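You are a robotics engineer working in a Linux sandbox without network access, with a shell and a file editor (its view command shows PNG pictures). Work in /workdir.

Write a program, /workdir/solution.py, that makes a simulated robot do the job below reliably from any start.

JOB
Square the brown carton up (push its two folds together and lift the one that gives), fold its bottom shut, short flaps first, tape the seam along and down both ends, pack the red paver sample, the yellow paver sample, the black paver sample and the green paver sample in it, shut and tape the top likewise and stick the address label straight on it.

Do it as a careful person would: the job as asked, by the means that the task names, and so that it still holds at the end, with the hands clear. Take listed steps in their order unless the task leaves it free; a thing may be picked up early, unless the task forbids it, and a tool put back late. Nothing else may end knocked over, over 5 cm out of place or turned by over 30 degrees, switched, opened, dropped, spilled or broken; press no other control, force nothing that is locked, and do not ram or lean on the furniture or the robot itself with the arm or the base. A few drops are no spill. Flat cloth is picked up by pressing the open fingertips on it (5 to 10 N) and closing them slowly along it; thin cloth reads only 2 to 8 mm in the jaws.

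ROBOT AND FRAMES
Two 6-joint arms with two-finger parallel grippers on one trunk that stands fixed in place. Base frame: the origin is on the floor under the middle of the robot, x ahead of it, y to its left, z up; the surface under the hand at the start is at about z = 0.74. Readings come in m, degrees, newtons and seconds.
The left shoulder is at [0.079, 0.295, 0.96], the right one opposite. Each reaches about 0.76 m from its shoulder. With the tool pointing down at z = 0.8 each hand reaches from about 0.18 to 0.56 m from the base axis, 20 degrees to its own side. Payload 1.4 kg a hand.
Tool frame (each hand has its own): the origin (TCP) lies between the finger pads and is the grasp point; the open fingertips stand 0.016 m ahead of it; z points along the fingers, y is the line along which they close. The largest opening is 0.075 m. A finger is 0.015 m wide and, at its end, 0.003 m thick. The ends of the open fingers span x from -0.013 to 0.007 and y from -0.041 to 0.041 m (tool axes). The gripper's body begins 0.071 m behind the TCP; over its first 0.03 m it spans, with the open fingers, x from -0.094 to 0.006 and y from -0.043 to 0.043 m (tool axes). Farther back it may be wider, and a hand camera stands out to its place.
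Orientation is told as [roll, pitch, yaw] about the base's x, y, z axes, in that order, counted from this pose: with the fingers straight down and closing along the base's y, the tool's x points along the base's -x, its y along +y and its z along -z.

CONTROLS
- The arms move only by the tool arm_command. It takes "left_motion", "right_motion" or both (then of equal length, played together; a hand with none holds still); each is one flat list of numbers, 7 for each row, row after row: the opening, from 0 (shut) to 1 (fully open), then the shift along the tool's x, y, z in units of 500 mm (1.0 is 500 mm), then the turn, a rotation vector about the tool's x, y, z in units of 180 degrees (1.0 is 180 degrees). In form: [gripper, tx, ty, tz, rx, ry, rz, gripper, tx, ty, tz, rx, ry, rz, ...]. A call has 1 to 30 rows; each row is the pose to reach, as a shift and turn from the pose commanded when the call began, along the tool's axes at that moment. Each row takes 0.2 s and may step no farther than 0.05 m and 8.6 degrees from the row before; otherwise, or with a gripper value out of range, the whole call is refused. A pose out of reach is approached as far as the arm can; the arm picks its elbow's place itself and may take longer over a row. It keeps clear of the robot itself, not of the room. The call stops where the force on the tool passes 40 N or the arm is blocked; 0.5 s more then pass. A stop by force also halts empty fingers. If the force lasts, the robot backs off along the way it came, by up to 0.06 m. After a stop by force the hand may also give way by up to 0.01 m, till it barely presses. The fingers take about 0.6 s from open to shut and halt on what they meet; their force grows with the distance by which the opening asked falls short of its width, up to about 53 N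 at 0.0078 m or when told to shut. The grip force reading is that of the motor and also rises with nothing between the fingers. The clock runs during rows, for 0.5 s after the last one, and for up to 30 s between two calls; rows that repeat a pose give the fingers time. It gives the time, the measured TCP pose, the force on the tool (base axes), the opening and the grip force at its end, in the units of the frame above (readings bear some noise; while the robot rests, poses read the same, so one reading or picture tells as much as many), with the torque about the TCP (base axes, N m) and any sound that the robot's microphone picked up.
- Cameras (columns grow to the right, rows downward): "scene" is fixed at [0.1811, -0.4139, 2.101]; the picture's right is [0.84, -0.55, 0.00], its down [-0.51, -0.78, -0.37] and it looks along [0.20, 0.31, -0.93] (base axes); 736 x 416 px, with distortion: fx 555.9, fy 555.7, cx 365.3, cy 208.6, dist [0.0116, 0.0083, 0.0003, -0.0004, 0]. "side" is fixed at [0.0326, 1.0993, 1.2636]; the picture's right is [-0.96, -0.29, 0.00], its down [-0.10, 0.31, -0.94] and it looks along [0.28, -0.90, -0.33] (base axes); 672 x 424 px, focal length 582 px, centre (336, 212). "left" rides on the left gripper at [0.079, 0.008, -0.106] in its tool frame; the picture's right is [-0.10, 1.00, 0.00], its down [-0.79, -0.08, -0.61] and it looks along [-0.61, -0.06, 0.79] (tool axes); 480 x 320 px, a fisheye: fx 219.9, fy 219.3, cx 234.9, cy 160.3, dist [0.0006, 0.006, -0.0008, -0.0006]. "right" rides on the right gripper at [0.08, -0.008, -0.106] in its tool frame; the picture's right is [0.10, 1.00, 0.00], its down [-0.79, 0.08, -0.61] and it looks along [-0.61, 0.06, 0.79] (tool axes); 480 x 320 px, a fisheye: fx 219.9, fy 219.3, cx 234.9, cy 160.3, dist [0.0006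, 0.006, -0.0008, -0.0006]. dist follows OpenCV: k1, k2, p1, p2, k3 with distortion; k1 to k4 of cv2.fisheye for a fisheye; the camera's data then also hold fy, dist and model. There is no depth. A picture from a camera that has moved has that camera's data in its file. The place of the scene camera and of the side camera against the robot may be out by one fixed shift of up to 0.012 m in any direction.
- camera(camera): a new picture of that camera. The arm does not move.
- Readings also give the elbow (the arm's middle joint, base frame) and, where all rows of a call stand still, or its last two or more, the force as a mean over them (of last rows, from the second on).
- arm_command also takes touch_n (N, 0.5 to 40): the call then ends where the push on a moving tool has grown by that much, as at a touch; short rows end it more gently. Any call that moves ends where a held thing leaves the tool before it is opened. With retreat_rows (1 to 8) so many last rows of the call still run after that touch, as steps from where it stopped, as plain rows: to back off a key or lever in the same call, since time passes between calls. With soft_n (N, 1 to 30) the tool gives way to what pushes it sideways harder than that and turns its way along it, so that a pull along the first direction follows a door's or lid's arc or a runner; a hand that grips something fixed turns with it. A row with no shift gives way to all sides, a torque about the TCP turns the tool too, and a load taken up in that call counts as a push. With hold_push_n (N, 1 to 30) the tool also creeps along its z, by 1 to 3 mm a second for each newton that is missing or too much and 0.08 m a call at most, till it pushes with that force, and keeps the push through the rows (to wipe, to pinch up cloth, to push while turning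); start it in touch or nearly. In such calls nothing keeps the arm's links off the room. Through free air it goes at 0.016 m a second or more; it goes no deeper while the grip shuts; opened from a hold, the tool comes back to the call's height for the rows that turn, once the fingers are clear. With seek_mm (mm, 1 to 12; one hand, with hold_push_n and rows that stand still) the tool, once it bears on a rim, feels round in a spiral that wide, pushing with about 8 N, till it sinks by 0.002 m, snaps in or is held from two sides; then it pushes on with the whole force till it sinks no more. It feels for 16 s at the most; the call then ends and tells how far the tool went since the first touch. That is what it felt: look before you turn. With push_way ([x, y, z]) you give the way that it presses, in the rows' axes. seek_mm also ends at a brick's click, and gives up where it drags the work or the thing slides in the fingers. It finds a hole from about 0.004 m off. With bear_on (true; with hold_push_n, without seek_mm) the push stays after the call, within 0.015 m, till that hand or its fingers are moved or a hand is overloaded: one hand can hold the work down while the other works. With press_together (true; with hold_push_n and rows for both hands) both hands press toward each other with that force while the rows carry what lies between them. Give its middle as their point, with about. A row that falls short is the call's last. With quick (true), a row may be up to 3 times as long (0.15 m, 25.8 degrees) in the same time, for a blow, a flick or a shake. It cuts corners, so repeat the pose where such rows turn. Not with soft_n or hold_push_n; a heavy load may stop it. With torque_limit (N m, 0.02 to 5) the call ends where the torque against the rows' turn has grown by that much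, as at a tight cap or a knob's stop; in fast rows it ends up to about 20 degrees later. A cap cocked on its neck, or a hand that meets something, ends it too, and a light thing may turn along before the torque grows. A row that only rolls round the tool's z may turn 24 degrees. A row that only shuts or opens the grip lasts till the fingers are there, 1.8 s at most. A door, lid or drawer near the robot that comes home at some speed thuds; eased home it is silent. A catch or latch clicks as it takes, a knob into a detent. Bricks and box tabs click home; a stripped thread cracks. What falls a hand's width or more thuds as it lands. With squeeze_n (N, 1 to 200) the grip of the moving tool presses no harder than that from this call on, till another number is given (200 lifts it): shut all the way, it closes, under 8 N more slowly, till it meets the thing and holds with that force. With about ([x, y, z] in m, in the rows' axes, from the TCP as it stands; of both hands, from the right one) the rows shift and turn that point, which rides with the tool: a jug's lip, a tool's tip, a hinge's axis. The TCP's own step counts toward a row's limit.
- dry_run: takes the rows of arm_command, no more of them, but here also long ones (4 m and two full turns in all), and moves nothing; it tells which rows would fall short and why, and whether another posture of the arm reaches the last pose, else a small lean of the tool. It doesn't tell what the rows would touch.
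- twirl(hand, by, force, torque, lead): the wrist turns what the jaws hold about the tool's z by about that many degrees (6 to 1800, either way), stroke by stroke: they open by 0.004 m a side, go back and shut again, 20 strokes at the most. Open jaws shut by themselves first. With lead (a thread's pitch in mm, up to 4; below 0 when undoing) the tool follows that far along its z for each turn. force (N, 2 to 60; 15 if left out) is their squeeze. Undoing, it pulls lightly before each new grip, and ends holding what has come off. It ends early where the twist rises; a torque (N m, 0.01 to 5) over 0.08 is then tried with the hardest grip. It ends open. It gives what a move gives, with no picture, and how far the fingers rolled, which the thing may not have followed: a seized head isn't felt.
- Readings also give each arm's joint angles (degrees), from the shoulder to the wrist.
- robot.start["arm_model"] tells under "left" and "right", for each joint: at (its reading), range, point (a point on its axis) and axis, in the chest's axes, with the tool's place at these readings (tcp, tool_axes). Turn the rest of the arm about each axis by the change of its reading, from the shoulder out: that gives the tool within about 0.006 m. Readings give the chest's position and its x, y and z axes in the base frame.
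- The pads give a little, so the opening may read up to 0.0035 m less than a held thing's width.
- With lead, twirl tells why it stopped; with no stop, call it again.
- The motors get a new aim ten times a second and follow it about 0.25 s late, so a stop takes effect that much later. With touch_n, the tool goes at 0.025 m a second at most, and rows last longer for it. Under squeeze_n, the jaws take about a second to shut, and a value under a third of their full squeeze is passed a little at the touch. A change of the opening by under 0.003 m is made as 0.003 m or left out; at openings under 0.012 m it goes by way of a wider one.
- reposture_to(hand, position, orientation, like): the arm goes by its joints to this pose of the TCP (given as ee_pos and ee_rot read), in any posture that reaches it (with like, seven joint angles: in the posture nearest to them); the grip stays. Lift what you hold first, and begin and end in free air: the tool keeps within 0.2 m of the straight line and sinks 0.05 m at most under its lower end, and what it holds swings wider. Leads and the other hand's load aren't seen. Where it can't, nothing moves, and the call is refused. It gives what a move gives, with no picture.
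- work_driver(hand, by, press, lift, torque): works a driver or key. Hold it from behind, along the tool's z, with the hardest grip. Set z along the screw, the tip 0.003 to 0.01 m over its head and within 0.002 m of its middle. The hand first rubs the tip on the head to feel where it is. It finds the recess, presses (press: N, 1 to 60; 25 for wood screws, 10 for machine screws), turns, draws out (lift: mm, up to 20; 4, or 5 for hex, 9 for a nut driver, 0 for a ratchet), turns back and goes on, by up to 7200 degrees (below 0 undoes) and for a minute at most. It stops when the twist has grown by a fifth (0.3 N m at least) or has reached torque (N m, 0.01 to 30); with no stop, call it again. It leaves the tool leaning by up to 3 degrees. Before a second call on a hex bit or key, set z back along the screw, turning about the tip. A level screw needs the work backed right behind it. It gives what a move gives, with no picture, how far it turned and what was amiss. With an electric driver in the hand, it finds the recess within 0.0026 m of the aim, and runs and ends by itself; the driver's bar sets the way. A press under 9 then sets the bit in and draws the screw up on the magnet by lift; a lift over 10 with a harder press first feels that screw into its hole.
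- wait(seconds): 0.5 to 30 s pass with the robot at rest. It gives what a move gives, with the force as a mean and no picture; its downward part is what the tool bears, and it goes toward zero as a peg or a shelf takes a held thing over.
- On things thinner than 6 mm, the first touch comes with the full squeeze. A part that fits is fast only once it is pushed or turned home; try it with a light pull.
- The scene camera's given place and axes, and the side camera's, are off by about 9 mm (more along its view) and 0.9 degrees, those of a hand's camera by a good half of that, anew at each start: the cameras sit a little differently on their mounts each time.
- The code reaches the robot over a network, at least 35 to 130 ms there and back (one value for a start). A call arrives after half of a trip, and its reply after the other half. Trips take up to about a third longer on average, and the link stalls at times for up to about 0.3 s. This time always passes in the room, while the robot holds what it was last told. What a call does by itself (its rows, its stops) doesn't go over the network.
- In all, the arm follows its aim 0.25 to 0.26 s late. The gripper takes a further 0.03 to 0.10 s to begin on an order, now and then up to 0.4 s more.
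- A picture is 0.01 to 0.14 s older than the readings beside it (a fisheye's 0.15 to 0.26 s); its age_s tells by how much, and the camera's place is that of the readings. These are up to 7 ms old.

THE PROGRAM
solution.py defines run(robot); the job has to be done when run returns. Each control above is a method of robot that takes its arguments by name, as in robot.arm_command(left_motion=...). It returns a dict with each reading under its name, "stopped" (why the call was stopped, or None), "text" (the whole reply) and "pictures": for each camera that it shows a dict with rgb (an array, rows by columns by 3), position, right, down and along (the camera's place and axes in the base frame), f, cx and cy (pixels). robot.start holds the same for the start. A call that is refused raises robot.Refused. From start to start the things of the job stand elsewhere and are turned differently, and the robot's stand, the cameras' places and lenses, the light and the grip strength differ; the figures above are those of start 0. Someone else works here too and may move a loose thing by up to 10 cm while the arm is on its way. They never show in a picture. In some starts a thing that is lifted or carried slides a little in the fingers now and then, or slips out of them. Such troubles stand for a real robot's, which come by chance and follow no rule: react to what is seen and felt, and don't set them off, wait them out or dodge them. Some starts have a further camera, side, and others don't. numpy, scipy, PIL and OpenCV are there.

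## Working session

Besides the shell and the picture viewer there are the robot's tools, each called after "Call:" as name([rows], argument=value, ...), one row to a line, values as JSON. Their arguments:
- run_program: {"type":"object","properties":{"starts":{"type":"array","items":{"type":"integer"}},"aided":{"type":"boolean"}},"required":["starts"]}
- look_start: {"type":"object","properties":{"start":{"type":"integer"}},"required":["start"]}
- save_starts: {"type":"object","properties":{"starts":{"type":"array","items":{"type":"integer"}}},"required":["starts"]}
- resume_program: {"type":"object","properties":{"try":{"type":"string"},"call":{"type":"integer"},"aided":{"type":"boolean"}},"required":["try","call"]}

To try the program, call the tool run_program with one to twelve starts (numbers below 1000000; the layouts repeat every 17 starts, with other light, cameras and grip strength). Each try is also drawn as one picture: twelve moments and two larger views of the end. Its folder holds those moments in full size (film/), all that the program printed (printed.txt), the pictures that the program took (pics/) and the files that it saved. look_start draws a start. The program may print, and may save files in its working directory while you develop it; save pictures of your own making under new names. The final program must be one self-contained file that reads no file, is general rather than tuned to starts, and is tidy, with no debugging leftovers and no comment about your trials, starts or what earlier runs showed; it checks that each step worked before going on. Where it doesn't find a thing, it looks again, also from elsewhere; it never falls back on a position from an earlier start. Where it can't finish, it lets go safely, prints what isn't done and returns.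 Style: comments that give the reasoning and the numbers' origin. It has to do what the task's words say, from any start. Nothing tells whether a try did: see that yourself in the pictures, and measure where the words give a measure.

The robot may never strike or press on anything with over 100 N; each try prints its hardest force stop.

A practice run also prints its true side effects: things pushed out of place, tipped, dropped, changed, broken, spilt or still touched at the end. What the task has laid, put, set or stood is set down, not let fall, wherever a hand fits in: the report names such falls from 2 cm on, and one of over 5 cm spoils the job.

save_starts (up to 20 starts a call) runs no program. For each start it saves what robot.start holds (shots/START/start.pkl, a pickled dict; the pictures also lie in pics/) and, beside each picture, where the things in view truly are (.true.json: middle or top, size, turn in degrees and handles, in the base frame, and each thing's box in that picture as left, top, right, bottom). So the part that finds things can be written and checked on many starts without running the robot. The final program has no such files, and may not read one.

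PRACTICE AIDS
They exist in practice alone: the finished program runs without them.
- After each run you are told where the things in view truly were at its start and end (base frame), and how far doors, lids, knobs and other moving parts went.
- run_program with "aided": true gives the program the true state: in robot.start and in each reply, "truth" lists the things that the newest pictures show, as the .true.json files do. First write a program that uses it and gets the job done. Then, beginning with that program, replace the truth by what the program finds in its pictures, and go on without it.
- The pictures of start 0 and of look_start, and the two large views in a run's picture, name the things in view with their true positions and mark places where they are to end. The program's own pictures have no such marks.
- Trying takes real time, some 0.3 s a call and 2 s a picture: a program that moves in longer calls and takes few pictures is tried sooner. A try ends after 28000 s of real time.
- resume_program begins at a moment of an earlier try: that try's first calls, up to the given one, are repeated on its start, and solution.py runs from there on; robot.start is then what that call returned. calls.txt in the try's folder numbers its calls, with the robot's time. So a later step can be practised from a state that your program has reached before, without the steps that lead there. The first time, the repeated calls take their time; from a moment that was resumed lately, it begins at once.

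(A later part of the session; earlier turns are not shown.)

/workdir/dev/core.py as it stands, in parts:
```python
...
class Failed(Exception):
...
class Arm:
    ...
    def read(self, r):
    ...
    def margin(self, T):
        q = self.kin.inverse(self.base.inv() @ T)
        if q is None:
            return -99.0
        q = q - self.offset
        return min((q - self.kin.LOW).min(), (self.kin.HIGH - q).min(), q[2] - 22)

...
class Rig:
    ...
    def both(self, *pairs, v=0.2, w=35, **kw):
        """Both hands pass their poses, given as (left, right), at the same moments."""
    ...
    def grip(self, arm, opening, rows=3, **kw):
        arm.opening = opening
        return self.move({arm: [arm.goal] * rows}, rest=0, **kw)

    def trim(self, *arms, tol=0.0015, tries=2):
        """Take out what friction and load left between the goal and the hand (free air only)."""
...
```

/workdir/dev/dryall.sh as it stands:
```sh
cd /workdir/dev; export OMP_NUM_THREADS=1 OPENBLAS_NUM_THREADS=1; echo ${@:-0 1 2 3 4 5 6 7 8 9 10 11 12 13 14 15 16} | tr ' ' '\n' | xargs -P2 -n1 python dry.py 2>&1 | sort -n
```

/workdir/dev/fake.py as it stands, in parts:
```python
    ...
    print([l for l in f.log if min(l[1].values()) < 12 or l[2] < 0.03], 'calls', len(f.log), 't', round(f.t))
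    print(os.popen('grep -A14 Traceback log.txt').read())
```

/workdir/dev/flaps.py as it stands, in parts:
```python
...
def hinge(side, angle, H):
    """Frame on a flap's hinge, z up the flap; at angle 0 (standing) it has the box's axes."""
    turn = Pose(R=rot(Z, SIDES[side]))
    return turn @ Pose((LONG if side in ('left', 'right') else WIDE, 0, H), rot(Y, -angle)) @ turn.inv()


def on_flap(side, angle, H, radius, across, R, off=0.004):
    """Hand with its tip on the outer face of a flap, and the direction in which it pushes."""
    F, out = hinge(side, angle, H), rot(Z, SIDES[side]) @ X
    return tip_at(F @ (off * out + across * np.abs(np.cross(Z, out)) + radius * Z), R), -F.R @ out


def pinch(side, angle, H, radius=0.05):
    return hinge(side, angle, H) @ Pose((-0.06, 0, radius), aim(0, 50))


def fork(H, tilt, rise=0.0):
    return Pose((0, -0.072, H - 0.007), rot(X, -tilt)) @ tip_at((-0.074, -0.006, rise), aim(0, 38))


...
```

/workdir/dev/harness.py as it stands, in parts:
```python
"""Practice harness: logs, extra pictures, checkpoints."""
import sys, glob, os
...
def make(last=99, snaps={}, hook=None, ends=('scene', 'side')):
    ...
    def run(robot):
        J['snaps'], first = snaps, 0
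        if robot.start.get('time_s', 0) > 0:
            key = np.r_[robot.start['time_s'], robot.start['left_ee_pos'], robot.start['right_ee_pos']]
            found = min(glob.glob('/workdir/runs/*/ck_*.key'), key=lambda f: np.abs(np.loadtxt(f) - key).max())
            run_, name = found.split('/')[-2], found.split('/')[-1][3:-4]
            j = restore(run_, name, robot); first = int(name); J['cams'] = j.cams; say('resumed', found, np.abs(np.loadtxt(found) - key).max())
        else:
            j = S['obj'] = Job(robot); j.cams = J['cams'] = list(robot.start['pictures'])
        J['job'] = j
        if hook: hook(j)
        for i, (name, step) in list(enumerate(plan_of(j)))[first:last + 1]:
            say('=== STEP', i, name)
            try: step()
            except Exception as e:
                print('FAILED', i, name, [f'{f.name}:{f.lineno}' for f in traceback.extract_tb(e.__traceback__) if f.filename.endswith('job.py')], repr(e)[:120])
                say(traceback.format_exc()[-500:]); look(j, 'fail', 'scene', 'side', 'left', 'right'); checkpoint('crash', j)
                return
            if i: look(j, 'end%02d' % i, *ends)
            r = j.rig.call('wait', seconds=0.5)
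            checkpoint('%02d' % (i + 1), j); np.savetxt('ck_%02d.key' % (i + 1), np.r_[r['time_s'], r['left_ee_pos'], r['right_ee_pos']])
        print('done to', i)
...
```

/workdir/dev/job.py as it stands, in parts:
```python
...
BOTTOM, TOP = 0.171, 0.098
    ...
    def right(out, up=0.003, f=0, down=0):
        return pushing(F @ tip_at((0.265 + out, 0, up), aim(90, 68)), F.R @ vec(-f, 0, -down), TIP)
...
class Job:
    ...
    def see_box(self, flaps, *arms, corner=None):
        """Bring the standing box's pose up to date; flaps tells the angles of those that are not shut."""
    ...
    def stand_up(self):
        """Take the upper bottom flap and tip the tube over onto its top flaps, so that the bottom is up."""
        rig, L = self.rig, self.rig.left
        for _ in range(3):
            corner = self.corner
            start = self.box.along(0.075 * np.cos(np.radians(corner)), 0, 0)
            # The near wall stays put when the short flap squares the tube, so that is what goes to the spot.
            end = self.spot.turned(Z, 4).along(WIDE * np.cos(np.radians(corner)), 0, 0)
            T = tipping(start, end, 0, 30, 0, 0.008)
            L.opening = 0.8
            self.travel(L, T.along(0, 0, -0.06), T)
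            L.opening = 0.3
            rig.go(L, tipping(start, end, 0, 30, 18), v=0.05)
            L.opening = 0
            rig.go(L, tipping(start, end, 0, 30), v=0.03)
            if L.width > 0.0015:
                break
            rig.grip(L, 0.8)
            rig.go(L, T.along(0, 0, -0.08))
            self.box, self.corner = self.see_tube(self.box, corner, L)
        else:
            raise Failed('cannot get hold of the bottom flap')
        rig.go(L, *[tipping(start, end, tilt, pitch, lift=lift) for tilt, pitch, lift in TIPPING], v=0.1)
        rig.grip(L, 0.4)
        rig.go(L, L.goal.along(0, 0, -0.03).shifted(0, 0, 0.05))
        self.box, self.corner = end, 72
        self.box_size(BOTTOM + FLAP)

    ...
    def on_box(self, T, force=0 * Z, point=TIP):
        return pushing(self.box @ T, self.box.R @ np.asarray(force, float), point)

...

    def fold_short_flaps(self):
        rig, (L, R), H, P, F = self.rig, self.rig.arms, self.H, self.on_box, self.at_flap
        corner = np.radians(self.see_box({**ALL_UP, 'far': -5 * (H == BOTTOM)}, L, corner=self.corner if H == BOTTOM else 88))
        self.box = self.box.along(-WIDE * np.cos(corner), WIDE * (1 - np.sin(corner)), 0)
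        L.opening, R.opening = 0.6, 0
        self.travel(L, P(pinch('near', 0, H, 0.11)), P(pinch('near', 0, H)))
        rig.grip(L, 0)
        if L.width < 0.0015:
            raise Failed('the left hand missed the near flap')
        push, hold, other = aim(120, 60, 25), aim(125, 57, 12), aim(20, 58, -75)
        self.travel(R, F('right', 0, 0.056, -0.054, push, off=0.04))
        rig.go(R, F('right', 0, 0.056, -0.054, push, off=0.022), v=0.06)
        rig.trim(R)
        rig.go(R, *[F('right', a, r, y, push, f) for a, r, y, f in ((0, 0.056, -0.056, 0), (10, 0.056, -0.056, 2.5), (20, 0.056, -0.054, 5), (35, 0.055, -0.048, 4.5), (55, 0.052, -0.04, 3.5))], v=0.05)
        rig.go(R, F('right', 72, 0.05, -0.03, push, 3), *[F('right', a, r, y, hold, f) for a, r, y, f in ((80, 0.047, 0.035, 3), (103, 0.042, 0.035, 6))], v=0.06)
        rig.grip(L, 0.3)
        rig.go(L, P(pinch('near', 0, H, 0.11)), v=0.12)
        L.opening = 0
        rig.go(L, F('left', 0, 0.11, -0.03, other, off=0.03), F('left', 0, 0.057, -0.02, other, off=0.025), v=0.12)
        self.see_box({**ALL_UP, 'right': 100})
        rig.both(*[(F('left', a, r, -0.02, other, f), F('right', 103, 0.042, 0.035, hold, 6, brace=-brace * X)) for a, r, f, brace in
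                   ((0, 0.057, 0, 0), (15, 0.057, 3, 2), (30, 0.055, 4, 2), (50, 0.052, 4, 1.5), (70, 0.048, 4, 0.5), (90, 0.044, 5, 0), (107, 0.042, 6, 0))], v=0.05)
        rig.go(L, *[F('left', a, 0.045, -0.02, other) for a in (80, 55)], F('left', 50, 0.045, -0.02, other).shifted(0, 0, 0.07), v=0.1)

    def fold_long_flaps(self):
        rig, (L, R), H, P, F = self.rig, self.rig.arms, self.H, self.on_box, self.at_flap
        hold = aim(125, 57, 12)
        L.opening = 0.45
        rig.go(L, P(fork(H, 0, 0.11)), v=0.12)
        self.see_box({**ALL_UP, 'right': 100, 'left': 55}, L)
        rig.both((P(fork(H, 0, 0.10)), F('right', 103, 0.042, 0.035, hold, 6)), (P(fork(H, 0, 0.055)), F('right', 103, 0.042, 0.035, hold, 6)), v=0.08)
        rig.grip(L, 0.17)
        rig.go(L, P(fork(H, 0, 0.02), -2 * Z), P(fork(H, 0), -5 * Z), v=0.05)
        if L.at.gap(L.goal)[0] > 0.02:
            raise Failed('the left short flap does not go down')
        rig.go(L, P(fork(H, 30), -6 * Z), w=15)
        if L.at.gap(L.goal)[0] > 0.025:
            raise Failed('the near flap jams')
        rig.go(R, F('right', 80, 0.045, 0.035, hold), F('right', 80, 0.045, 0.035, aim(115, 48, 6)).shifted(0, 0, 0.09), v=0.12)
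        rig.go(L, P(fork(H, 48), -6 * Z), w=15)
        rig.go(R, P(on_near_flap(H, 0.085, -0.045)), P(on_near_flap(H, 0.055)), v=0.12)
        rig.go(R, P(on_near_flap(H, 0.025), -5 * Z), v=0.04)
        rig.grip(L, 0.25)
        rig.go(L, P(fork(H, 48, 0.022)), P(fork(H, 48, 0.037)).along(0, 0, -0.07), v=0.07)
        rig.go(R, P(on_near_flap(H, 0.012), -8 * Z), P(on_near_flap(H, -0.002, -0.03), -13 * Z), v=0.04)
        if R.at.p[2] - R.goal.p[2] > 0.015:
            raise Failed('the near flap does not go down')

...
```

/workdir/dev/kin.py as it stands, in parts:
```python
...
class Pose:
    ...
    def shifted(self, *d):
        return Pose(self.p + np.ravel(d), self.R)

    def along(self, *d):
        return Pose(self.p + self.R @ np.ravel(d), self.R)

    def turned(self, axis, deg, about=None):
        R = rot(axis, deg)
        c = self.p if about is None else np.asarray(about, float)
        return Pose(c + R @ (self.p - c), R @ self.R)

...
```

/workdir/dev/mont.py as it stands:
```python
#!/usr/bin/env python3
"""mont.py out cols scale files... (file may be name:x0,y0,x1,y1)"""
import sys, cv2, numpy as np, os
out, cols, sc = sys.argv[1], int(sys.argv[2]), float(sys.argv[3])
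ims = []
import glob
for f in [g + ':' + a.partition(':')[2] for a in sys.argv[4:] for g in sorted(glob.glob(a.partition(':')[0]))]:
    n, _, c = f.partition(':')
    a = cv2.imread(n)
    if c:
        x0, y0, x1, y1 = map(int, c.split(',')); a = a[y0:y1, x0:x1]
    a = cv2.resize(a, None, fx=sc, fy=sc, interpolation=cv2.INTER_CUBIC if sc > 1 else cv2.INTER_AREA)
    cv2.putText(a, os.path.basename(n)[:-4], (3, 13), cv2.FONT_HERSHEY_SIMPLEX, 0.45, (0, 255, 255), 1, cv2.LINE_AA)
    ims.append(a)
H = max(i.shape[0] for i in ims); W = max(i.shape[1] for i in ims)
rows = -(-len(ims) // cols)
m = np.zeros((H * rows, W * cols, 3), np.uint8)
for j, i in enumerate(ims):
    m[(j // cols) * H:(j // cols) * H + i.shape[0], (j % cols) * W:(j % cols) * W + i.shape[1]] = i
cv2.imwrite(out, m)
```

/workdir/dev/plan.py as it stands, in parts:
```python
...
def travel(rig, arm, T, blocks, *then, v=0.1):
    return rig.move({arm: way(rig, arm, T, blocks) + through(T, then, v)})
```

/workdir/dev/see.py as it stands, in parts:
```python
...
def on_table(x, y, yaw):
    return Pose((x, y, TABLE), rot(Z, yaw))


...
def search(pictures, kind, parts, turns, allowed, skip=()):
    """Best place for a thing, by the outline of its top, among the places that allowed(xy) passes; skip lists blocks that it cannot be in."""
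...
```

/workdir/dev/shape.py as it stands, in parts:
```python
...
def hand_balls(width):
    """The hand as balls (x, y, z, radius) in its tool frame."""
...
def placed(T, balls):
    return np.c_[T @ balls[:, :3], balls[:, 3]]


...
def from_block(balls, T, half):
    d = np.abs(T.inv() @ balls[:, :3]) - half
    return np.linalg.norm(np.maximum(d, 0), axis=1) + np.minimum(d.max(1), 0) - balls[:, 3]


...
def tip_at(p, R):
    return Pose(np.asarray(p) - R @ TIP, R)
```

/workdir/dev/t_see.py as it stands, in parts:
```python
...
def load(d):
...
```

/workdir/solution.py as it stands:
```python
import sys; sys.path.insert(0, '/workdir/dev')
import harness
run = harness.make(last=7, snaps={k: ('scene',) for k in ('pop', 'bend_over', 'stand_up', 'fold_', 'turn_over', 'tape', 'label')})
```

```bash
cd /workdir; grep -ohE "\b(rbf|lbf|rtf|ltf)=[0-9]{3}" runs/0[0-5]*/log.txt runs/0[0-5]*/printed.txt 2>/dev/null | cut -d= -f2 | sort -n | uniq -c | tail -12; grep -E "(rbf|lbf|rtf|ltf)=(11[0-9]|1[2-9][0-9])" runs/*/log.txt | cut -c1-260 | head -12; python dev/mont.py v/a.png 3 2 "runs/063_start40/*flaps59[239]_scene.png:270,60,500,260"
```

```text
      2 108
      1 109
      1 110
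      1 111
      1 112
      1 119
      1 120
      1 130
      1 131
      1 134
      1 140
      2 144
runs/030_start9/log.txt:[145|211] 135 l tip[-41. -73. 218.] err[-1. -2.  2.] F[-0. -1.  0.] r tip[ 85.  -1. 155.] err[ 5. -1.  6.] F[-3.  1.  6.] bw=93 lw=87 rw=87 rbf=120 fbf=-0 lbf=0 Kbf=-5 rtf=-0 ftf=1 (0.410 -0.086 -61)
runs/030_start9/log.txt:[162|238] l135 l tip[-96.  -0. 141.] err[-15.  -0.  -7.] F[ 1. -0.  2.] r tip[131.  -1. 148.] err[ 1. -1.  2.] F[1. 1. 1.] bw=93 lw=87 rw=87 lbf=119 rbf=62 Kbf=-7 fbf=-1 ltf=0 rtf=-0 Ktf=0 (0.376 -0.046 -57)
runs/033_start9/log.txt:[185|288] shut l tip[-91.  -6. 137.] err[-29.  -3. -39.] F[1. 0. 4.] r tip[-11. -67. 127.] err[ 13. -45. -46.] F[ 0. -1.  3.] bw=90 lw=90 lbf=134 fbf=14 Kbf=18 rbf=81 ltf=8 ftf=-7 Ktf=1 None
runs/033_start9/log.txt:[187|290] alone l tip[-110.  -11.  127.] err[-48.  -8. -48.] F[1. 0. 3.] r tip[  3. -69. 234.] err[-0.  0.  1.] F[-1.  0.  1.] bw=90 lw=90 lbf=131 fbf=10 rbf=79 Kbf=18 ltf=2 ftf=-6 Ktf=1 None
runs/034_start9/log.txt:[185|290] shut l tip[-100.   -6.  130.] err[-38.  -3. -46.] F[0. 1. 2.] r tip[-13. -65. 130.] err[ 11. -42. -45.] F[-0. -1.  2.] bw=88 lw=92 lbf=144 fbf=-0 Kbf=21 rbf=77 ltf=3 ftf=1 Ktf=1 None
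runs/034_start9/log.txt:[187|292] alone l tip[-110.  -10.  125.] err[-48.  -7. -51.] F[1. 0. 3.] r tip[  4. -69. 235.] err[ 0. -0.  0.] F[1. 1. 0.] bw=88 lw=92 lbf=144 fbf=3 Kbf=20 rbf=77 ltf=2 ftf=1 Ktf=1 None
runs/036_start9/log.txt:[188|292] shut l tip[-81.  -5. 147.] err[-20.  -2. -30.] F[2. 0. 6.] r tip[ -7. -66. 137.] err[ 13. -46. -40.] F[-0.  1.  2.] bw=89 lw=91 lbf=140 fbf=3 Kbf=16 rbf=77 ltf=1 ftf=1 Ktf=1 None
runs/036_start9/log.txt:[190|294] alone l tip[-114.  -13.  124.] err[-52. -10. -51.] F[ 1. -0.  3.] r tip[-13. -63. 245.] err[-1. -4. -2.] F[ 0. -2. -2.] bw=88 lw=92 rw=92 lbf=130 fbf=3 rbf=75 Kbf=17 ftf=1 ltf=1 (0.346 0.040 -52)
runs/037_start9/log.txt:[173|260] t30 l tip[-72. -75. 165.] err[ 2.  2. -2.] F[1. 0. 4.] r tip[ 72.  34. 167.] err[ 7. -1. -2.] F[1. 1. 2.] bw=92 lw=88 rw=88 rbf=98 lbf=112 fbf=23 Kbf=-7 rtf=-0 ltf=0 (0.376 -0.047 -57)
runs/037_start9/log.txt:[198|301] alone l tip[-93.  -3. 139.] err[-31.  -3. -34.] F[2. 1. 4.] r tip[ 43. -67. 240.] err[-1. -2.  0.] F[-1. -2. -0.] bw=93 lw=87 lbf=110 fbf=16 Kbf=-7 rbf=71 ltf=3 Ktf=0 ftf=1 None
runs/053_start9/log.txt:[385|619] f107 l tip[-75. -19.  84.] err[-4.  1. -5.] F[-0. -0.  5.] r tip[70. 31. 90.] err[ 0. -4. -2.] F[-1.  1.  5.] rtf=102 ltf=111 ftf=-1 Ktf=-1 (0.398 -0.119 -53)
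```

View /workdir/v/a.png

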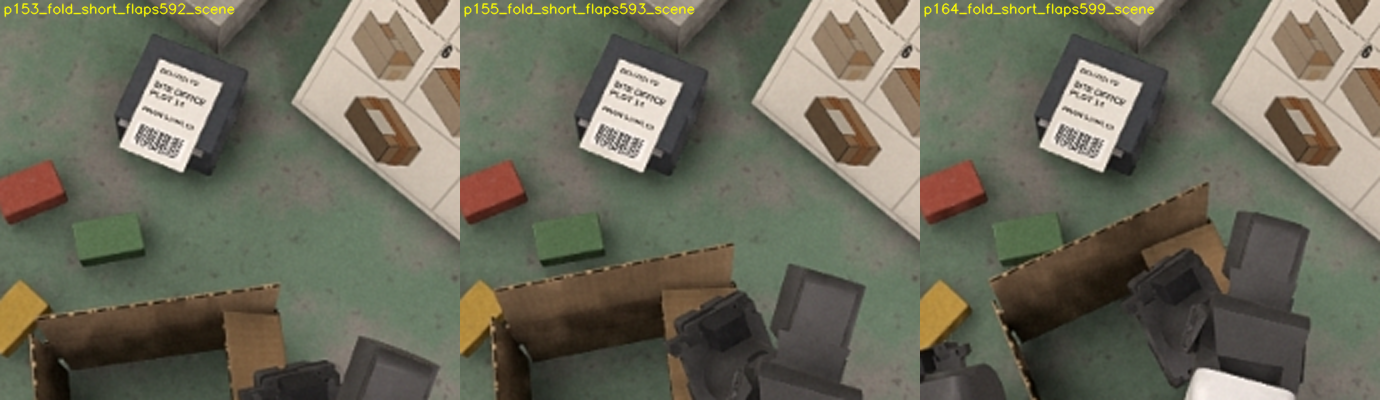

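```bash
cd /workdir/dev; cat > d_brace.py <<'EOF'
import pickle
from job import *
st = pickle.load(open('/workdir/shots/9/start.pkl', 'rb'))
L, R = Arm('left', st), Arm('right', st)
def plate(side, a, H):
    half = (0.002, WIDE - 0.003, 0.0335) if side in ('left', 'right') else (LONG - 0.003, 0.002, 0.0375)
    return hinge(side, a, H) @ Pose((0, 0, half[2])), np.array(half)
def gap(T, w, blocks): return int(1000 * min(from_block(placed(T, hand_balls(w)), *b).min() for b in blocks))
boxes = [on_table(x, y, yaw) for x, y, yaw in ((0.39, -0.08, -48), (0.42, -0.06, -48), (0.445, -0.05, -44), (0.40, -0.12, -52))]
def prong(side, a, H, r, y, Rm, w):
    T = on_flap(side, a, H, r, y, Rm)[0]
    return T.along(0, np.sign(Rm[0, 1]) * w / 2, 0)
for az, dip, roll in [(az, dip, roll) for az in (115, 125, 135) for dip in (52, 58) for roll in (-30, -20, -10)]:
    Rm = aim(az, dip, roll); d = Rm[:, 1] * np.sign(Rm[0, 1]); H = BOTTOM
    T = prong('right', 103, H, 0.042, 0.028, Rm, 0.05)
    path = [prong('right', a, H, r, 0.028, Rm, 0.075) for a, r in ((30, 0.055), (60, 0.048), (103, 0.042))]
    print(az, dip, roll, 'd', d.round(2), 'near0', min(gap(P, 0.075, [plate('near', 0, H)]) for P in path), 'near30', gap(T, 0.05, [plate('near', 30, H)]), 'near40', gap(T, 0.05, [plate('near', 40, H)]), 'far', min(gap(P, 0.075, [plate('far', 0, H)]) for P in path),
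          'joints', [int(min(R.margin(B @ P) for P in path)) for B in boxes], 'top', [int(R.margin(B @ path[-1].shifted(0, 0, TOP - BOTTOM))) for B in boxes])
print('old', gap(on_flap('right', 103, H, 0.042, 0.035, aim(125, 57, 12))[0], 0, [plate('near', 30, H)]))
for az, dip, roll, y in [(20, 58, -75, -0.02)] + [(az, dip, roll, y) for az in (-20, -10, 0) for dip in (50, 58) for roll in (75, 90) for y in (0.02, 0.035)]:
    Rm = aim(az, dip, roll)
    path = [on_flap('left', a, H, r, y, Rm)[0] for a, r in ((0, 0.057), (30, 0.055), (60, 0.05), (90, 0.044), (107, 0.042))]
    print(az, dip, roll, y, 'near', min(gap(P, 0, [plate('near', 0, H)]) for P in path), 'far', min(gap(P, 0, [plate('far', 0, H)]) for P in path), 'joints', [int(min(L.margin(B @ P) for P in path)) for B in boxes], 'push', (Rm.T @ X).round(2))
EOF
python d_brace.py
```

```text
115 52 -30 d [0.62 0.72 0.31] near0 39 near30 -1 near40 -3 far 0 joints [37, 34, 25, 36] top [45, 46, 42, 42]
115 52 -20 d [0.74 0.64 0.21] near0 39 near30 0 near40 -3 far 13 joints [36, 33, 23, 35] top [54, 55, 51, 51]
115 52 -10 d [0.83 0.54 0.11] near0 39 near30 1 near40 -2 far 22 joints [36, 32, 20, 35] top [59, 59, 53, 58]
115 58 -30 d [0.61 0.75 0.26] near0 46 near30 8 near40 0 far -3 joints [30, 25, 10, 29] top [45, 46, 42, 42]
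115 58 -20 d [0.73 0.66 0.18] near0 48 near30 9 near40 0 far 9 joints [29, 24, 2, 28] top [53, 54, 46, 51]
115 58 -10 d [0.83 0.55 0.09] near0 44 near30 10 near40 1 far 20 joints [28, 23, -99, 28] top [57, 53, 45, 57]
125 52 -30 d [0.48 0.82 0.31] near0 43 near30 1 near40 -1 far -6 joints [28, 24, 10, 28] top [33, 35, 31, 31]
125 52 -20 d [0.62 0.76 0.21] near0 44 near30 2 near40 -1 far 4 joints [27, 23, -1, 26] top [42, 44, 40, 40]
125 52 -10 d [0.73 0.68 0.11] near0 45 near30 4 near40 0 far 13 joints [26, 21, -99, 26] top [51, 52, 43, 49]
125 58 -30 d [0.47 0.84 0.26] near0 48 near30 10 near40 1 far 0 joints [22, 17, -99, 22] top [34, 35, 31, 31]
125 58 -20 d [0.6  0.78 0.18] near0 49 near30 12 near40 2 far 1 joints [21, 15, -99, 21] top [43, 44, 37, 40]
125 58 -10 d [0.72 0.69 0.09] near0 51 near30 13 near40 3 far 11 joints [20, 13, -99, 20] top [50, 45, 36, 49]
135 52 -30 d [0.33 0.89 0.31] near0 47 near30 6 near40 2 far 0 joints [18, 12, -99, 16] top [21, 23, 19, 19]
135 52 -20 d [0.47 0.86 0.21] near0 48 near30 7 near40 2 far 0 joints [17, 10, -99, 16] top [30, 32, 28, 28]
135 52 -10 d [0.6  0.79 0.11] near0 49 near30 8 near40 2 far 8 joints [15, 7, -99, 15] top [40, 41, 30, 37]
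135 58 -30 d [0.31 0.91 0.26] near0 52 near30 14 near40 4 far 1 joints [14, 6, -99, 14] top [22, 24, 20, 20]
135 58 -20 d [0.46 0.87 0.18] near0 52 near30 15 near40 5 far 4 joints [12, 2, -99, 12] top [32, 33, 27, 29]
135 58 -10 d [0.59 0.8  0.09] near0 53 near30 17 near40 6 far 5 joints [11, -5, -99, 11] top [41, 36, 24, 38]
old 13
20 58 -75 -0.02 near 21 far 23 joints [22, 27, 26, 25] push [ 0.12 -0.86  0.5 ]
-20 50 75 0.02 near 29 far 25 joints [25, 19, 21, 23] push [0.14 0.78 0.6 ]
-20 50 75 0.035 near 43 far 11 joints [23, 17, 19, 20] push [0.14 0.78 0.6 ]
-20 50 90 0.02 near 32 far 22 joints [10, 4, 6, 7] push [0.34 0.72 0.6 ]
-20 50 90 0.035 near 44 far 13 joints [7, 1, 3, 5] push [0.34 0.72 0.6 ]
-20 58 75 0.02 near 23 far 21 joints [25, 19, 21, 22] push [0.12 0.86 0.5 ]
-20 58 75 0.035 near 37 far 15 joints [22, 16, 18, 20] push [0.12 0.86 0.5 ]
-20 58 90 0.02 near 24 far 20 joints [9, 3, 5, 7] push [0.34 0.8  0.5 ]
-20 58 90 0.035 near 37 far 13 joints [7, 1, 3, 4] push [0.34 0.8  0.5 ]
-10 50 75 0.02 near 18 far 32 joints [36, 31, 32, 34] push [-0.03  0.77  0.63]
-10 50 75 0.035 near 33 far 18 joints [34, 28, 30, 31] push [-0.03  0.77  0.63]
-10 50 90 0.02 near 18 far 28 joints [21, 15, 17, 18] push [0.17 0.75 0.63]
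-10 50 90 0.035 near 31 far 23 joints [19, 13, 15, 16] push [0.17 0.75 0.63]
-10 58 75 0.02 near 16 far 27 joints [36, 30, 32, 33] push [-0.05  0.85  0.52]
-10 58 75 0.035 near 30 far 21 joints [34, 28, 30, 31] push [-0.05  0.85  0.52]
-10 58 90 0.02 near 14 far 23 joints [21, 15, 17, 18] push [0.17 0.84 0.52]
-10 58 90 0.035 near 28 far 22 joints [19, 13, 15, 16] push [0.17 0.84 0.52]
0 50 75 0.02 near 7 far 39 joints [46, 41, 43, 44] push [-0.2   0.74  0.64]
0 50 75 0.035 near 21 far 24 joints [44, 39, 41, 42] push [-0.2   0.74  0.64]
0 50 90 0.02 near 6 far 32 joints [32, 27, 28, 29] push [-0.    0.77  0.64]
0 50 90 0.035 near 20 far 29 joints [30, 24, 26, 27] push [-0.    0.77  0.64]
0 58 75 0.02 near 5 far 34 joints [46, 41, 43, 44] push [-0.22  0.82  0.53]
0 58 75 0.035 near 20 far 26 joints [44, 39, 41, 42] push [-0.22  0.82  0.53]
0 58 90 0.02 near 6 far 25 joints [32, 27, 28, 29] push [-0.    0.85  0.53]
0 58 90 0.035 near 21 far 29 joints [30, 24, 26, 27] push [-0.    0.85  0.53]
```

```bash
cd /workdir/dev; sed -i 's/for az in (115, 125, 135) for dip in (52, 58) for roll in (-30, -20, -10)/for az in (110, 118, 125) for dip in (57, 62) for roll in (12, 20, 28)/' d_brace.py; python d_brace.py | head -19
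```

```text
110 57 12 d [ 0.98  0.17 -0.11] near0 16 near30 10 near40 4 far 31 joints [33, 29, 12, 32] top [62, 58, 49, 61]
110 57 20 d [ 0.98  0.05 -0.19] near0 9 near30 9 near40 6 far 28 joints [33, 29, 14, 33] top [62, 58, 49, 62]
110 57 28 d [ 0.96 -0.07 -0.26] near0 3 near30 6 near40 4 far 26 joints [34, 30, 16, 33] top [62, 59, 50, 62]
110 62 12 d [ 0.98  0.16 -0.1 ] near0 12 near30 18 near40 10 far 24 joints [26, 20, -99, 26] top [55, 50, 42, 55]
110 62 20 d [ 0.99  0.04 -0.16] near0 7 near30 17 near40 12 far 22 joints [26, 21, -99, 26] top [55, 51, 42, 55]
110 62 28 d [ 0.97 -0.09 -0.22] near0 0 near30 14 near40 12 far 20 joints [27, 22, -99, 27] top [56, 51, 43, 56]
118 57 12 d [ 0.95  0.31 -0.11] near0 28 near30 12 near40 5 far 30 joints [26, 21, -99, 26] top [56, 51, 41, 55]
118 57 20 d [ 0.96  0.19 -0.19] near0 20 near30 13 near40 6 far 28 joints [27, 21, -99, 26] top [56, 51, 41, 55]
118 57 28 d [ 0.96  0.07 -0.26] near0 15 near30 13 near40 8 far 25 joints [27, 22, -99, 27] top [56, 52, 42, 56]
118 62 12 d [ 0.95  0.3  -0.1 ] near0 24 near30 20 near40 10 far 24 joints [20, 13, -99, 21] top [50, 45, 34, 50]
118 62 20 d [ 0.97  0.17 -0.16] near0 16 near30 20 near40 12 far 22 joints [21, 13, -99, 21] top [50, 45, 34, 50]
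118 62 28 d [ 0.97  0.05 -0.22] near0 10 near30 18 near40 14 far 19 joints [21, 14, -99, 21] top [50, 46, 35, 50]
125 57 12 d [ 0.9   0.42 -0.11] near0 40 near30 14 near40 6 far 27 joints [20, 13, -99, 20] top [50, 45, 33, 49]
125 57 20 d [ 0.93  0.3  -0.19] near0 31 near30 15 near40 8 far 26 joints [20, 13, -99, 20] top [50, 45, 32, 49]
125 57 28 d [ 0.95  0.18 -0.26] near0 23 near30 16 near40 9 far 24 joints [20, 13, -99, 20] top [50, 45, 32, 49]
125 62 12 d [ 0.91  0.41 -0.1 ] near0 37 near30 21 near40 11 far 24 joints [15, 3, -99, 15] top [45, 40, 26, 45]
125 62 20 d [ 0.94  0.29 -0.16] near0 27 near30 22 near40 13 far 22 joints [15, 3, -99, 15] top [45, 40, 25, 45]
125 62 28 d [ 0.96  0.17 -0.22] near0 19 near30 22 near40 15 far 19 joints [15, 4, -99, 15] top [45, 40, 25, 45]
old 13
```

```bash
cd /workdir; cat > dev/ed.py <<'EOF'
def sub(path, old, new, cnt=1):
    s = open(path).read()
    assert s.count(old) >= 1, (path, old[:70])
    open(path, 'w').write(s.replace(old, new) if cnt == 0 else s.replace(old, new, cnt))
def between(path, a, b, new):
    s = open(path).read(); i = s.index(a); j = s.index(b, i)
    open(path, 'w').write(s[:i] + new + s[j:])
J, SEE, C, FL, PL, SH = ('/workdir/dev/%s.py' % n for n in ('job', 'see', 'core', 'flaps', 'plan', 'shape'))
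EOF
cd dev; python - <<'EOF'
from ed import *
between(J, "    def fold_short_flaps(self):", "        L.opening = 0.45\n        rig.go(L, P(fork(H, 0, 0.11)), v=0.12)", '''    def over_right_wall(self, angle=103, radius=0.042, f=6, off=0.004, brace=0):
        """One finger of the right hand on the right flap, the other outside the wall, where it can brace the light box."""
        T, inward = on_flap('right', angle, self.H, radius, 0.028, aim(120, 56, 22), off)
        return self.on_box(T.along(0, -0.0375 * self.rig.right.opening, 0), f * inward - brace * X)

    def fold_short_flaps(self):
        rig, (L, R), H, P, F, hold = self.rig, self.rig.arms, self.H, self.on_box, self.at_flap, self.over_right_wall
        corner = np.radians(self.see_box({**ALL_UP, 'far': -5 * (H == BOTTOM)}, L, corner=self.corner if H == BOTTOM else 88))
        self.box = self.box.along(-WIDE * np.cos(corner), WIDE * (1 - np.sin(corner)), 0)
        L.opening, R.opening = 0.6, 0
        self.travel(L, P(pinch('near', 0, H, 0.11)), P(pinch('near', 0, H)))
        rig.grip(L, 0)
        if L.width < 0.0015:
            raise Failed('the left hand missed the near flap')
        push, other = aim(120, 60, 25), aim(-14, 54, 80)
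        self.travel(R, F('right', 0, 0.056, -0.054, push, off=0.04), F('right', 0, 0.056, -0.054, push, off=0.022), v=0.06)
        rig.trim(R)
        rig.go(R, *[F('right', a, r, y, push, f) for a, r, y, f in ((0, 0.056, -0.056, 0), (10, 0.056, -0.056, 2.5), (20, 0.056, -0.054, 5), (35, 0.055, -0.048, 4.5),
                                                                    (55, 0.052, -0.04, 3.5), (72, 0.052, -0.036, 3.5))], v=0.05)
        rig.go(R, F('right', 45, 0.055, -0.04, push), F('right', 20, 0.06, -0.04, push, off=0.015), v=0.1)
        R.opening = 0.95
        rig.go(R, hold(20, 0.06, 0, 0.02), hold(30, 0.054, 0, 0.012), v=0.1)
        rig.go(R, hold(40, 0.05, 1), hold(60, 0.048, 3), hold(80, 0.045, 4), hold(), v=0.06)
        rig.grip(L, 0.3)
        rig.go(L, P(pinch('near', 0, H, 0.11)), v=0.12)
        L.opening = 0
        rig.go(L, F('left', 0, 0.11, 0.02, other, off=0.03), F('left', 0, 0.057, 0.03, other, off=0.025), v=0.12)
        self.see_box({**ALL_UP, 'right': 100})
        R.opening = 0.62
        rig.both(*[(F('left', a, r, 0.03, other, f, brace=-down * Z), hold(brace=f * np.cos(np.radians(a)).clip(0))) for a, r, f, down in
                   ((0, 0.057, 0, 0), (10, 0.057, 2.5, 0.5), (20, 0.057, 4.5, 1), (35, 0.055, 4, 1), (55, 0.052, 3.5, 0.5), (70, 0.048, 4, 0), (90, 0.044, 5, 0), (107, 0.042, 6, 0))], v=0.05)
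        rig.go(L, *[F('left', a, 0.045, 0.03, other) for a in (80, 55)], F('left', 50, 0.045, 0.03, other).shifted(0, 0, 0.07), v=0.1)

    def fold_long_flaps(self):
        rig, (L, R), H, P, hold = self.rig, self.rig.arms, self.H, self.on_box, self.over_right_wall
''')
sub(J, "F('right', 103, 0.042, 0.035, hold, 6)), (P(fork(H, 0, 0.055)), F('right', 103, 0.042, 0.035, hold, 6))", "hold()), (P(fork(H, 0, 0.055)), hold())")
sub(J, "        rig.go(R, F('right', 80, 0.045, 0.035, hold), F('right', 80, 0.045, 0.035, aim(115, 48, 6)).shifted(0, 0, 0.09), v=0.12)\n",
       "        R.opening = 0.85\n        rig.go(R, hold(85, 0.045, 0), hold(85, 0.045, 0).shifted(0, 0, 0.03), P(tip_at((0.085, 0.03, H + 0.1), aim(115, 48, 6))), v=0.12)\n        R.opening = 0\n")
sub(J, "end = self.spot.turned(Z, 4).along(WIDE * np.cos(np.radians(corner)), 0, 0)", "end = self.spot.turned(Z, 4).along(0.045 - WIDE * np.cos(np.radians(corner)), 0, 0)")
sub(J, "self.box, self.corner = end, 72", "self.box, self.corner = end.along(WIDE * (np.cos(np.radians(corner)) - 0.3), 0, 0), 72")
EOF
bash dryall.sh 6 15
```

```text
6 (0.43 -0.08 -52) (0.47 -0.15 -80) (0.54 -0.54 40) t 636 cpu 21 puts 4 nudges 0 slides 5 fold_short_flaps:600r=4 tape:701fix=8 
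15 (0.40 -0.10 -52) (0.43 -0.21 -70) (0.47 -0.61 25) t 734 cpu 36 puts 7 nudges 0 slides 10 take:261fix=7 slide_carton:464gap=10 fold_long_flaps:619fix=3 fold_long_flaps:622fix=4 fold_long_flaps:628fix=9 fold_long_flaps:617fix=3 fold_long_flaps:618fix=3 fold_long_flaps:646fix=9 tape:695fix=-1 tape:697fix=0 tape:701fix=3 label:788l=9 
```

Call:
resume_program(try="062_start40", call=137, aided=true)

```text
start 40: the program ran to its end; ended at 251 s after 49 calls; force stops 0; side effects: sample carton right bottom is still touched; sample carton front bottom is still touched; sample carton left bottom is still touched; picture: runs/064_start40/film.png
truly, at the start (base frame, m): brown carton middle [0.504, -0.159, 0.742], turned -110.0 degrees; paver sample middle [0.539, 0.232, 0.757], turned 59.0 degrees; brown carton inside top [0.464, -0.144, 0.818], turned -110.0 degrees; paver sample middle [0.411, 0.155, 0.757], turned -96.0 degrees; paver sample middle [0.396, 0.244, 0.757], turned 97.0 degrees; paver sample middle [0.548, 0.123, 0.757], turned 46.0 degrees; address label middle [0.693, 0.14, 0.815], turned -77.0 degrees; brown carton left bottom flap middle [0.439, -0.097, 0.748], turned to 0.0 degrees (shut 90.0, open 0.0); brown carton front bottom flap middle [0.423, -0.129, 0.742], turned to 0.0 degrees (shut 90.0, open 0.0); brown carton back bottom flap middle [0.371, -0.27, 0.751], turned to 0.0 degrees (shut 90.0, open 0.0); brown carton right bottom flap middle [0.362, -0.304, 0.744], turned to -0.0 degrees (shut 90.0, open 0.0); brown carton left wall middle [0.516, -0.126, 0.748], turned to 2.0 degrees (shut 90.0, open 0.0); brown carton back wall middle [0.452, -0.3, 0.751], turned to 178.0 degrees (shut 90.0, open 0.0); label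 feeder middle [0.718, 0.146, 0.777], turned -77.0 degrees; brown carton left top flap middle [0.593, -0.155, 0.748], turned to 0.0 degrees (shut 90.0, open 0.0); brown carton front top flap middle [0.585, -0.189, 0.742], turned to 0.0 degrees (shut 90.0, open 0.0)
truly, at the end (base frame, m): brown carton middle [0.368, -0.145, 0.864], turned -36.0 degrees; paver sample middle [0.539, 0.232, 0.757], turned 59.0 degrees; brown carton inside top [0.413, -0.083, 0.906], turned -36.0 degrees; paver sample middle [0.411, 0.155, 0.757], turned -96.0 degrees; paver sample middle [0.396, 0.244, 0.757], turned 97.0 degrees; paver sample middle [0.548, 0.123, 0.757], turned 46.0 degrees; address label middle [0.693, 0.14, 0.815], turned -77.0 degrees; brown carton right bottom flap middle [0.479, -0.129, 0.894], turned to 111.4 degrees (shut 90.0, open 0.0); brown carton right wall middle [0.506, -0.152, 0.864], turned to 87.2 degrees (shut 90.0, open 0.0); brown carton front bottom flap middle [0.367, -0.146, 0.95], turned to -1.9 degrees (shut 90.0, open 0.0); brown carton left bottom flap middle [0.329, -0.021, 0.946], turned to 5.3 degrees (shut 90.0, open 0.0); brown carton back wall middle [0.465, -0.026, 0.864], turned to 92.8 degrees (shut 90.0, open 0.0); brown carton back bottom flap middle [0.467, -0.022, 0.95], turned to -6.2 degrees (shut 90.0, open 0.0); brown carton right top flap middle [0.506, -0.152, 0.782], turned to -0.0 degrees (shut 90.0, open 0.0); brown carton left wall middle [0.326, -0.019, 0.864], turned to 87.2 degrees (shut 90.0, open 0.0); brown carton back top flap middle [0.465, -0.026, 0.778], turned to 0.2 degrees (shut 90.0, open 0.0)
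truly, parts that move: brown carton left bottom flap turns from 90 (shut) to 0 (open) degrees: 0 at the start, 0 to 5.3 on the way, 5.3 at the end; brown carton front bottom flap turns from 90 (shut) to 0 (open) degrees: 0 at the start, -2 to 0.2 on the way, -1.9 at the end; brown carton back bottom flap turns from 90 (shut) to 0 (open) degrees: 0 at the start, -6.2 to 0 on the way, -6.2 at the end; brown carton right bottom flap turns from 90 (shut) to 0 (open) degrees: -0 at the start, -0 to 123.7 on the way, 111.4 at the end; brown carton left wall turns from 90 (shut) to 0 (open) degrees: 2 at the start, 2 to 88 on the way, 87.2 at the end; brown carton back wall turns from 90 (shut) to 0 (open) degrees: 178 at the start, 92 to 178 on the way, 92.8 at the end; brown carton left top flap turns from 90 (shut) to 0 (open) degrees: 0 at the start, 0 to 0 on the way, 0 at the end; brown carton front top flap turns from 90 (shut) to 0 (open) degrees: 0 at the start, 0 to 1.5 on the way, 1 at the end
FAILED 5 fold the bottom shut long ['fold_long_flaps:621'] Failed('the left short flap does not go down')
```

```bash
cd /workdir; cat > dev/show.py <<'EOF'
"""Compact view of a run's log: python dev/show.py RUN [from-regex] [max lines]"""
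import sys, re, glob
d = sorted(glob.glob('/workdir/runs/' + (sys.argv[1] if len(sys.argv) > 1 else '') + '*'))[-1]
lines = open(d + '/log.txt').read().split('\n'); pat = sys.argv[2] if len(sys.argv) > 2 else ''; n = int(sys.argv[3]) if len(sys.argv) > 3 else 200
i = next((i for i, l in enumerate(lines) if re.search(pat, l)), 0); out = []
def flaps(l):
    v = dict(re.findall(r'(\w+)=(-?\d+)', l))
    return ' '.join(f'{k}{v[k]}' for k in ('lw', 'rbf', 'lbf', 'fbf', 'Kbf', 'rtf', 'ltf', 'ftf', 'Ktf') if k in v and (abs(int(v[k])) > 2 or k == 'lw'))
for l in lines[i:]:
    if not l.startswith('[') or 'checkpoint' in l and 'crash' in l or 'Traceback' in l: continue
    l = re.sub(r'\[ +', '[', re.sub(r' +', ' ', l))
    if ' snap ' in l:
        m = re.search(r'\((.*?)\)', l); t = ' | ' + (m.group(1).replace('0.', '.') if m else '') + ' ' + flaps(l)
        if out: out[-1] += t
        continue
    if ' ODD ' in l and 'stopped' in l: continue
    if ' FIT ' in l: l = re.sub(r' wall .*', '', l)[:150].replace('0.', '.')
    out.append(l.replace('fold_short_flaps', 'S').replace('fold_long_flaps', 'G').replace("('err', array(", 'err').replace(' w0.0', '').rstrip()[:190])
print(d); print('\n'.join(out[:n]))
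EOF
python dev/show.py
```

```text
/workdir/runs/064_start40
[137|0] resumed /workdir/runs/062_start40/ck_04.key 9.999999999998899e-05
[137|0] === STEP 4 fold the bottom shut short
[139|0] FIT see_box:153 guess (.432 -.087 -48) got (.431 -.079 -47) [-7. 7.] share .98 true (.439 -.079 -47) ([.367, -.107, .864], -47.0, 9
[140|204] S:589 l e[3 -1 -4] F[-2 0 0] w44.7 | .439 -.079 -47 lw68 Kbf-6
[142|205] S:590 l e[3 -2 -4] F[-1 1 1] w2.6 | .436 -.079 -46 lw69 Kbf-6
[144|211] S:594 r e[-2 3 -8] F[2 2 -1] | .436 -.079 -46 lw69 Kbf-6
[146|212] S:595 r e[0 0 -4] F[-1 -1 -2] | .436 -.079 -46 lw69 Kbf-6
[148|213] S:595 r e[-3 1 -3] F[-2 -2 -3] | .436 -.079 -46 lw69 Kbf-6
[150|217] S:596 r e[5 -3 7] F[4 1 5] | .425 -.057 -46 lw86 rbf60 Kbf-6
[152|218] S:598 r e[-3 -1 8] F[0 -1 0] | .425 -.057 -46 lw86 rbf29 Kbf-6
[154|221] S:600 r e[-3 -2 -7] F[-1 -2 -3] w70.8 | .425 -.058 -46 lw86 rbf31 Kbf-6
[156|223] S:601 r e[-1 -4 -4] F[-3 -3 2] w71.1 | .423 -.057 -46 lw88 rbf104 Kbf-6
[158|225] S:602 l e[3 0 -4] F[0 0 1] w22.6 r e[-1 -4 -4] F[-4 -3 3] w71.1 | .423 -.057 -46 lw88 rbf104 Kbf-6
[160|226] S:603 l e[5 0 -7] F[-2 -2 -1] w22.6 r e[-1 -4 -4] F[-4 -3 3] w70.8 | .423 -.057 -46 lw88 rbf104 Kbf-6
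[162|231] S:605 l e[3 -3 -6] F[0 0 -1] r e[-1 -4 -4] F[-4 -2 2] w70.8 | .423 -.057 -46 lw88 rbf105 Kbf-6
[164|231] FIT see_box:153 guess (.416 -.056 -47) got (.416 -.057 -47) [-7. 9.] share .97 true (.423 -.057 -46) ([.366, -.108, .864], -46.0,
[165|235] S:608 l e[-40 -1 -44] F[-3 0 0] r e[14 -3 -13] F[-1 -1 0] w46.7 | .434 -.070 -46 lw88 rbf119 Kbf-6
[168|239] S:610 l e[-2 1 -4] F[0 0 0] r e[14 -8 -14] F[1 1 1] w46.4 | .428 -.073 -45 lw87 rbf124 Kbf-6 | .428 -.073 -45 lw87 rbf124 Kbf-6
[172|240] checkpoint 05 call 172 real 124
[172|240] === STEP 5 fold the bottom shut long
[173|244] G:615 l e[3 1 -1] F[3 0 1] w33.9 r e[9 -9 -14] F[1 1 2] w46.4 | .418 -.084 -36 lw87 rbf118 Kbf-6
[176|244] FIT see_box:153 guess (.416 -.057 -47) got (.409 -.085 -37) [-7. 9.] share .93 true None ([.369, -.144, .864], -36.0, 90)
[177|247] G:617 l e[2 1 7] F[0 0 2] w33.9 r e[2 -9 -7] F[-3 -3 2] w46.4 |  lw87 rbf111 Kbf-6
[179|248] G:618 l e[2 1 7] F[1 0 2] w13.0 r e[2 -9 -7] F[-3 -3 2] w46.4 |  lw87 rbf111 Kbf-6
[181|251] G:619 l e[25 -6 52] F[-3 2 15] w13.0 r e[2 -9 -7] F[-3 -3 3] w46.4 |  lw87 rbf111 lbf5 Kbf-6 | .416 -.085 -36 lw87 rbf111 lbf5 Kbf-6
[186|251] end real 159
```

```bash
cd /workdir/dev; python - <<'EOF'
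from ed import *
between(J, "        rig.both(*[(F('left', a, r, 0.03, other, f, brace", "        rig.go(L, *[F('left', a, 0.045, 0.03, other) for a in (80, 55)]", '''        rig.both((F('left', 0, 0.057, 0.03, other, off=0.018), hold()))
        rig.trim(L)
        for a, r, f in ((0, 0.057, 0), (10, 0.057, 2.5), (20, 0.057, 5), (28, 0.057, 5), (36, 0.056, 4.5), (55, 0.052, 3.5), (70, 0.048, 4), (90, 0.044, 5), (107, 0.042, 6)):
            rig.both((F('left', a, r, 0.03, other, f), hold(brace=f * np.cos(np.radians(a)).clip(0))), v=0.05)
''')
EOF
cd ..; sed -i 's/last=7/last=4/' solution.py
```

```text
(no output)
```

Call:
resume_program(try="062_start40", call=137, aided=true)

```text
start 40: the program ran to its end; ended at 251 s after 56 calls; force stops 0; side effects: sample carton right is still touched; sample carton right bottom is still touched; picture: runs/065_start40/film.png
truly, at the start (base frame, m): brown carton middle [0.504, -0.159, 0.742], turned -110.0 degrees; paver sample middle [0.539, 0.232, 0.757], turned 59.0 degrees; brown carton inside top [0.464, -0.144, 0.818], turned -110.0 degrees; paver sample middle [0.411, 0.155, 0.757], turned -96.0 degrees; paver sample middle [0.396, 0.244, 0.757], turned 97.0 degrees; paver sample middle [0.548, 0.123, 0.757], turned 46.0 degrees; address label middle [0.693, 0.14, 0.815], turned -77.0 degrees; brown carton left bottom flap middle [0.439, -0.097, 0.748], turned to 0.0 degrees (shut 90.0, open 0.0); brown carton front bottom flap middle [0.423, -0.129, 0.742], turned to 0.0 degrees (shut 90.0, open 0.0); brown carton back bottom flap middle [0.371, -0.27, 0.751], turned to 0.0 degrees (shut 90.0, open 0.0); brown carton right bottom flap middle [0.362, -0.304, 0.744], turned to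 -0.0 degrees (shut 90.0, open 0.0); brown carton left wall middle [0.516, -0.126, 0.748], turned to 2.0 degrees (shut 90.0, open 0.0); brown carton back wall middle [0.452, -0.3, 0.751], turned to 178.0 degrees (shut 90.0, open 0.0); label feeder middle [0.718, 0.146, 0.777], turned -77.0 degrees; brown carton left top flap middle [0.593, -0.155, 0.748], turned to 0.0 degrees (shut 90.0, open 0.0); brown carton front top flap middle [0.585, -0.189, 0.742], turned to 0.0 degrees (shut 90.0, open 0.0)
truly, at the end (base frame, m): brown carton middle [0.373, -0.114, 0.864], turned -46.0 degrees; paver sample middle [0.539, 0.232, 0.757], turned 59.0 degrees; brown carton inside top [0.428, -0.061, 0.906], turned -46.0 degrees; paver sample middle [0.411, 0.155, 0.757], turned -96.0 degrees; paver sample middle [0.396, 0.244, 0.757], turned 97.0 degrees; paver sample middle [0.548, 0.123, 0.757], turned 46.0 degrees; address label middle [0.693, 0.14, 0.815], turned -77.0 degrees; brown carton right bottom flap middle [0.483, -0.117, 0.893], turned to 113.4 degrees (shut 90.0, open 0.0); brown carton right wall middle [0.507, -0.142, 0.864], turned to 88.2 degrees (shut 90.0, open 0.0); brown carton left bottom flap middle [0.372, -0.004, 0.931], turned to 53.0 degrees (shut 90.0, open 0.0); brown carton back wall middle [0.486, -0.01, 0.864], turned to 91.8 degrees (shut 90.0, open 0.0); brown carton back bottom flap middle [0.489, -0.008, 0.95], turned to -5.8 degrees (shut 90.0, open 0.0); brown carton right top flap middle [0.507, -0.143, 0.782], turned to -0.0 degrees (shut 90.0, open 0.0); brown carton front bottom flap middle [0.372, -0.114, 0.95], turned to -0.6 degrees (shut 90.0, open 0.0); brown carton left wall middle [0.352, 0.018, 0.864], turned to 88.2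 degrees (shut 90.0, open 0.0); brown carton back top flap middle [0.486, -0.01, 0.778], turned to 0.2 degrees (shut 90.0, open 0.0)
truly, parts that move: brown carton left bottom flap turns from 90 (shut) to 0 (open) degrees: 0 at the start, 0 to 104.4 on the way, 53 at the end; brown carton front bottom flap turns from 90 (shut) to 0 (open) degrees: 0 at the start, -0.9 to 0.2 on the way, -0.6 at the end; brown carton back bottom flap turns from 90 (shut) to 0 (open) degrees: 0 at the start, -5.8 to 0 on the way, -5.8 at the end; brown carton right bottom flap turns from 90 (shut) to 0 (open) degrees: -0 at the start, -0 to 113.6 on the way, 113.4 at the end; brown carton left wall turns from 90 (shut) to 0 (open) degrees: 2 at the start, 2 to 88.2 on the way, 88.2 at the end; brown carton back wall turns from 90 (shut) to 0 (open) degrees: 178 at the start, 91.8 to 178 on the way, 91.8 at the end; brown carton left top flap turns from 90 (shut) to 0 (open) degrees: 0 at the start, 0 to 0 on the way, 0 at the end; brown carton front top flap turns from 90 (shut) to 0 (open) degrees: 0 at the start, -0.2 to 1.5 on the way, -0.2 at the end
done to 4
```

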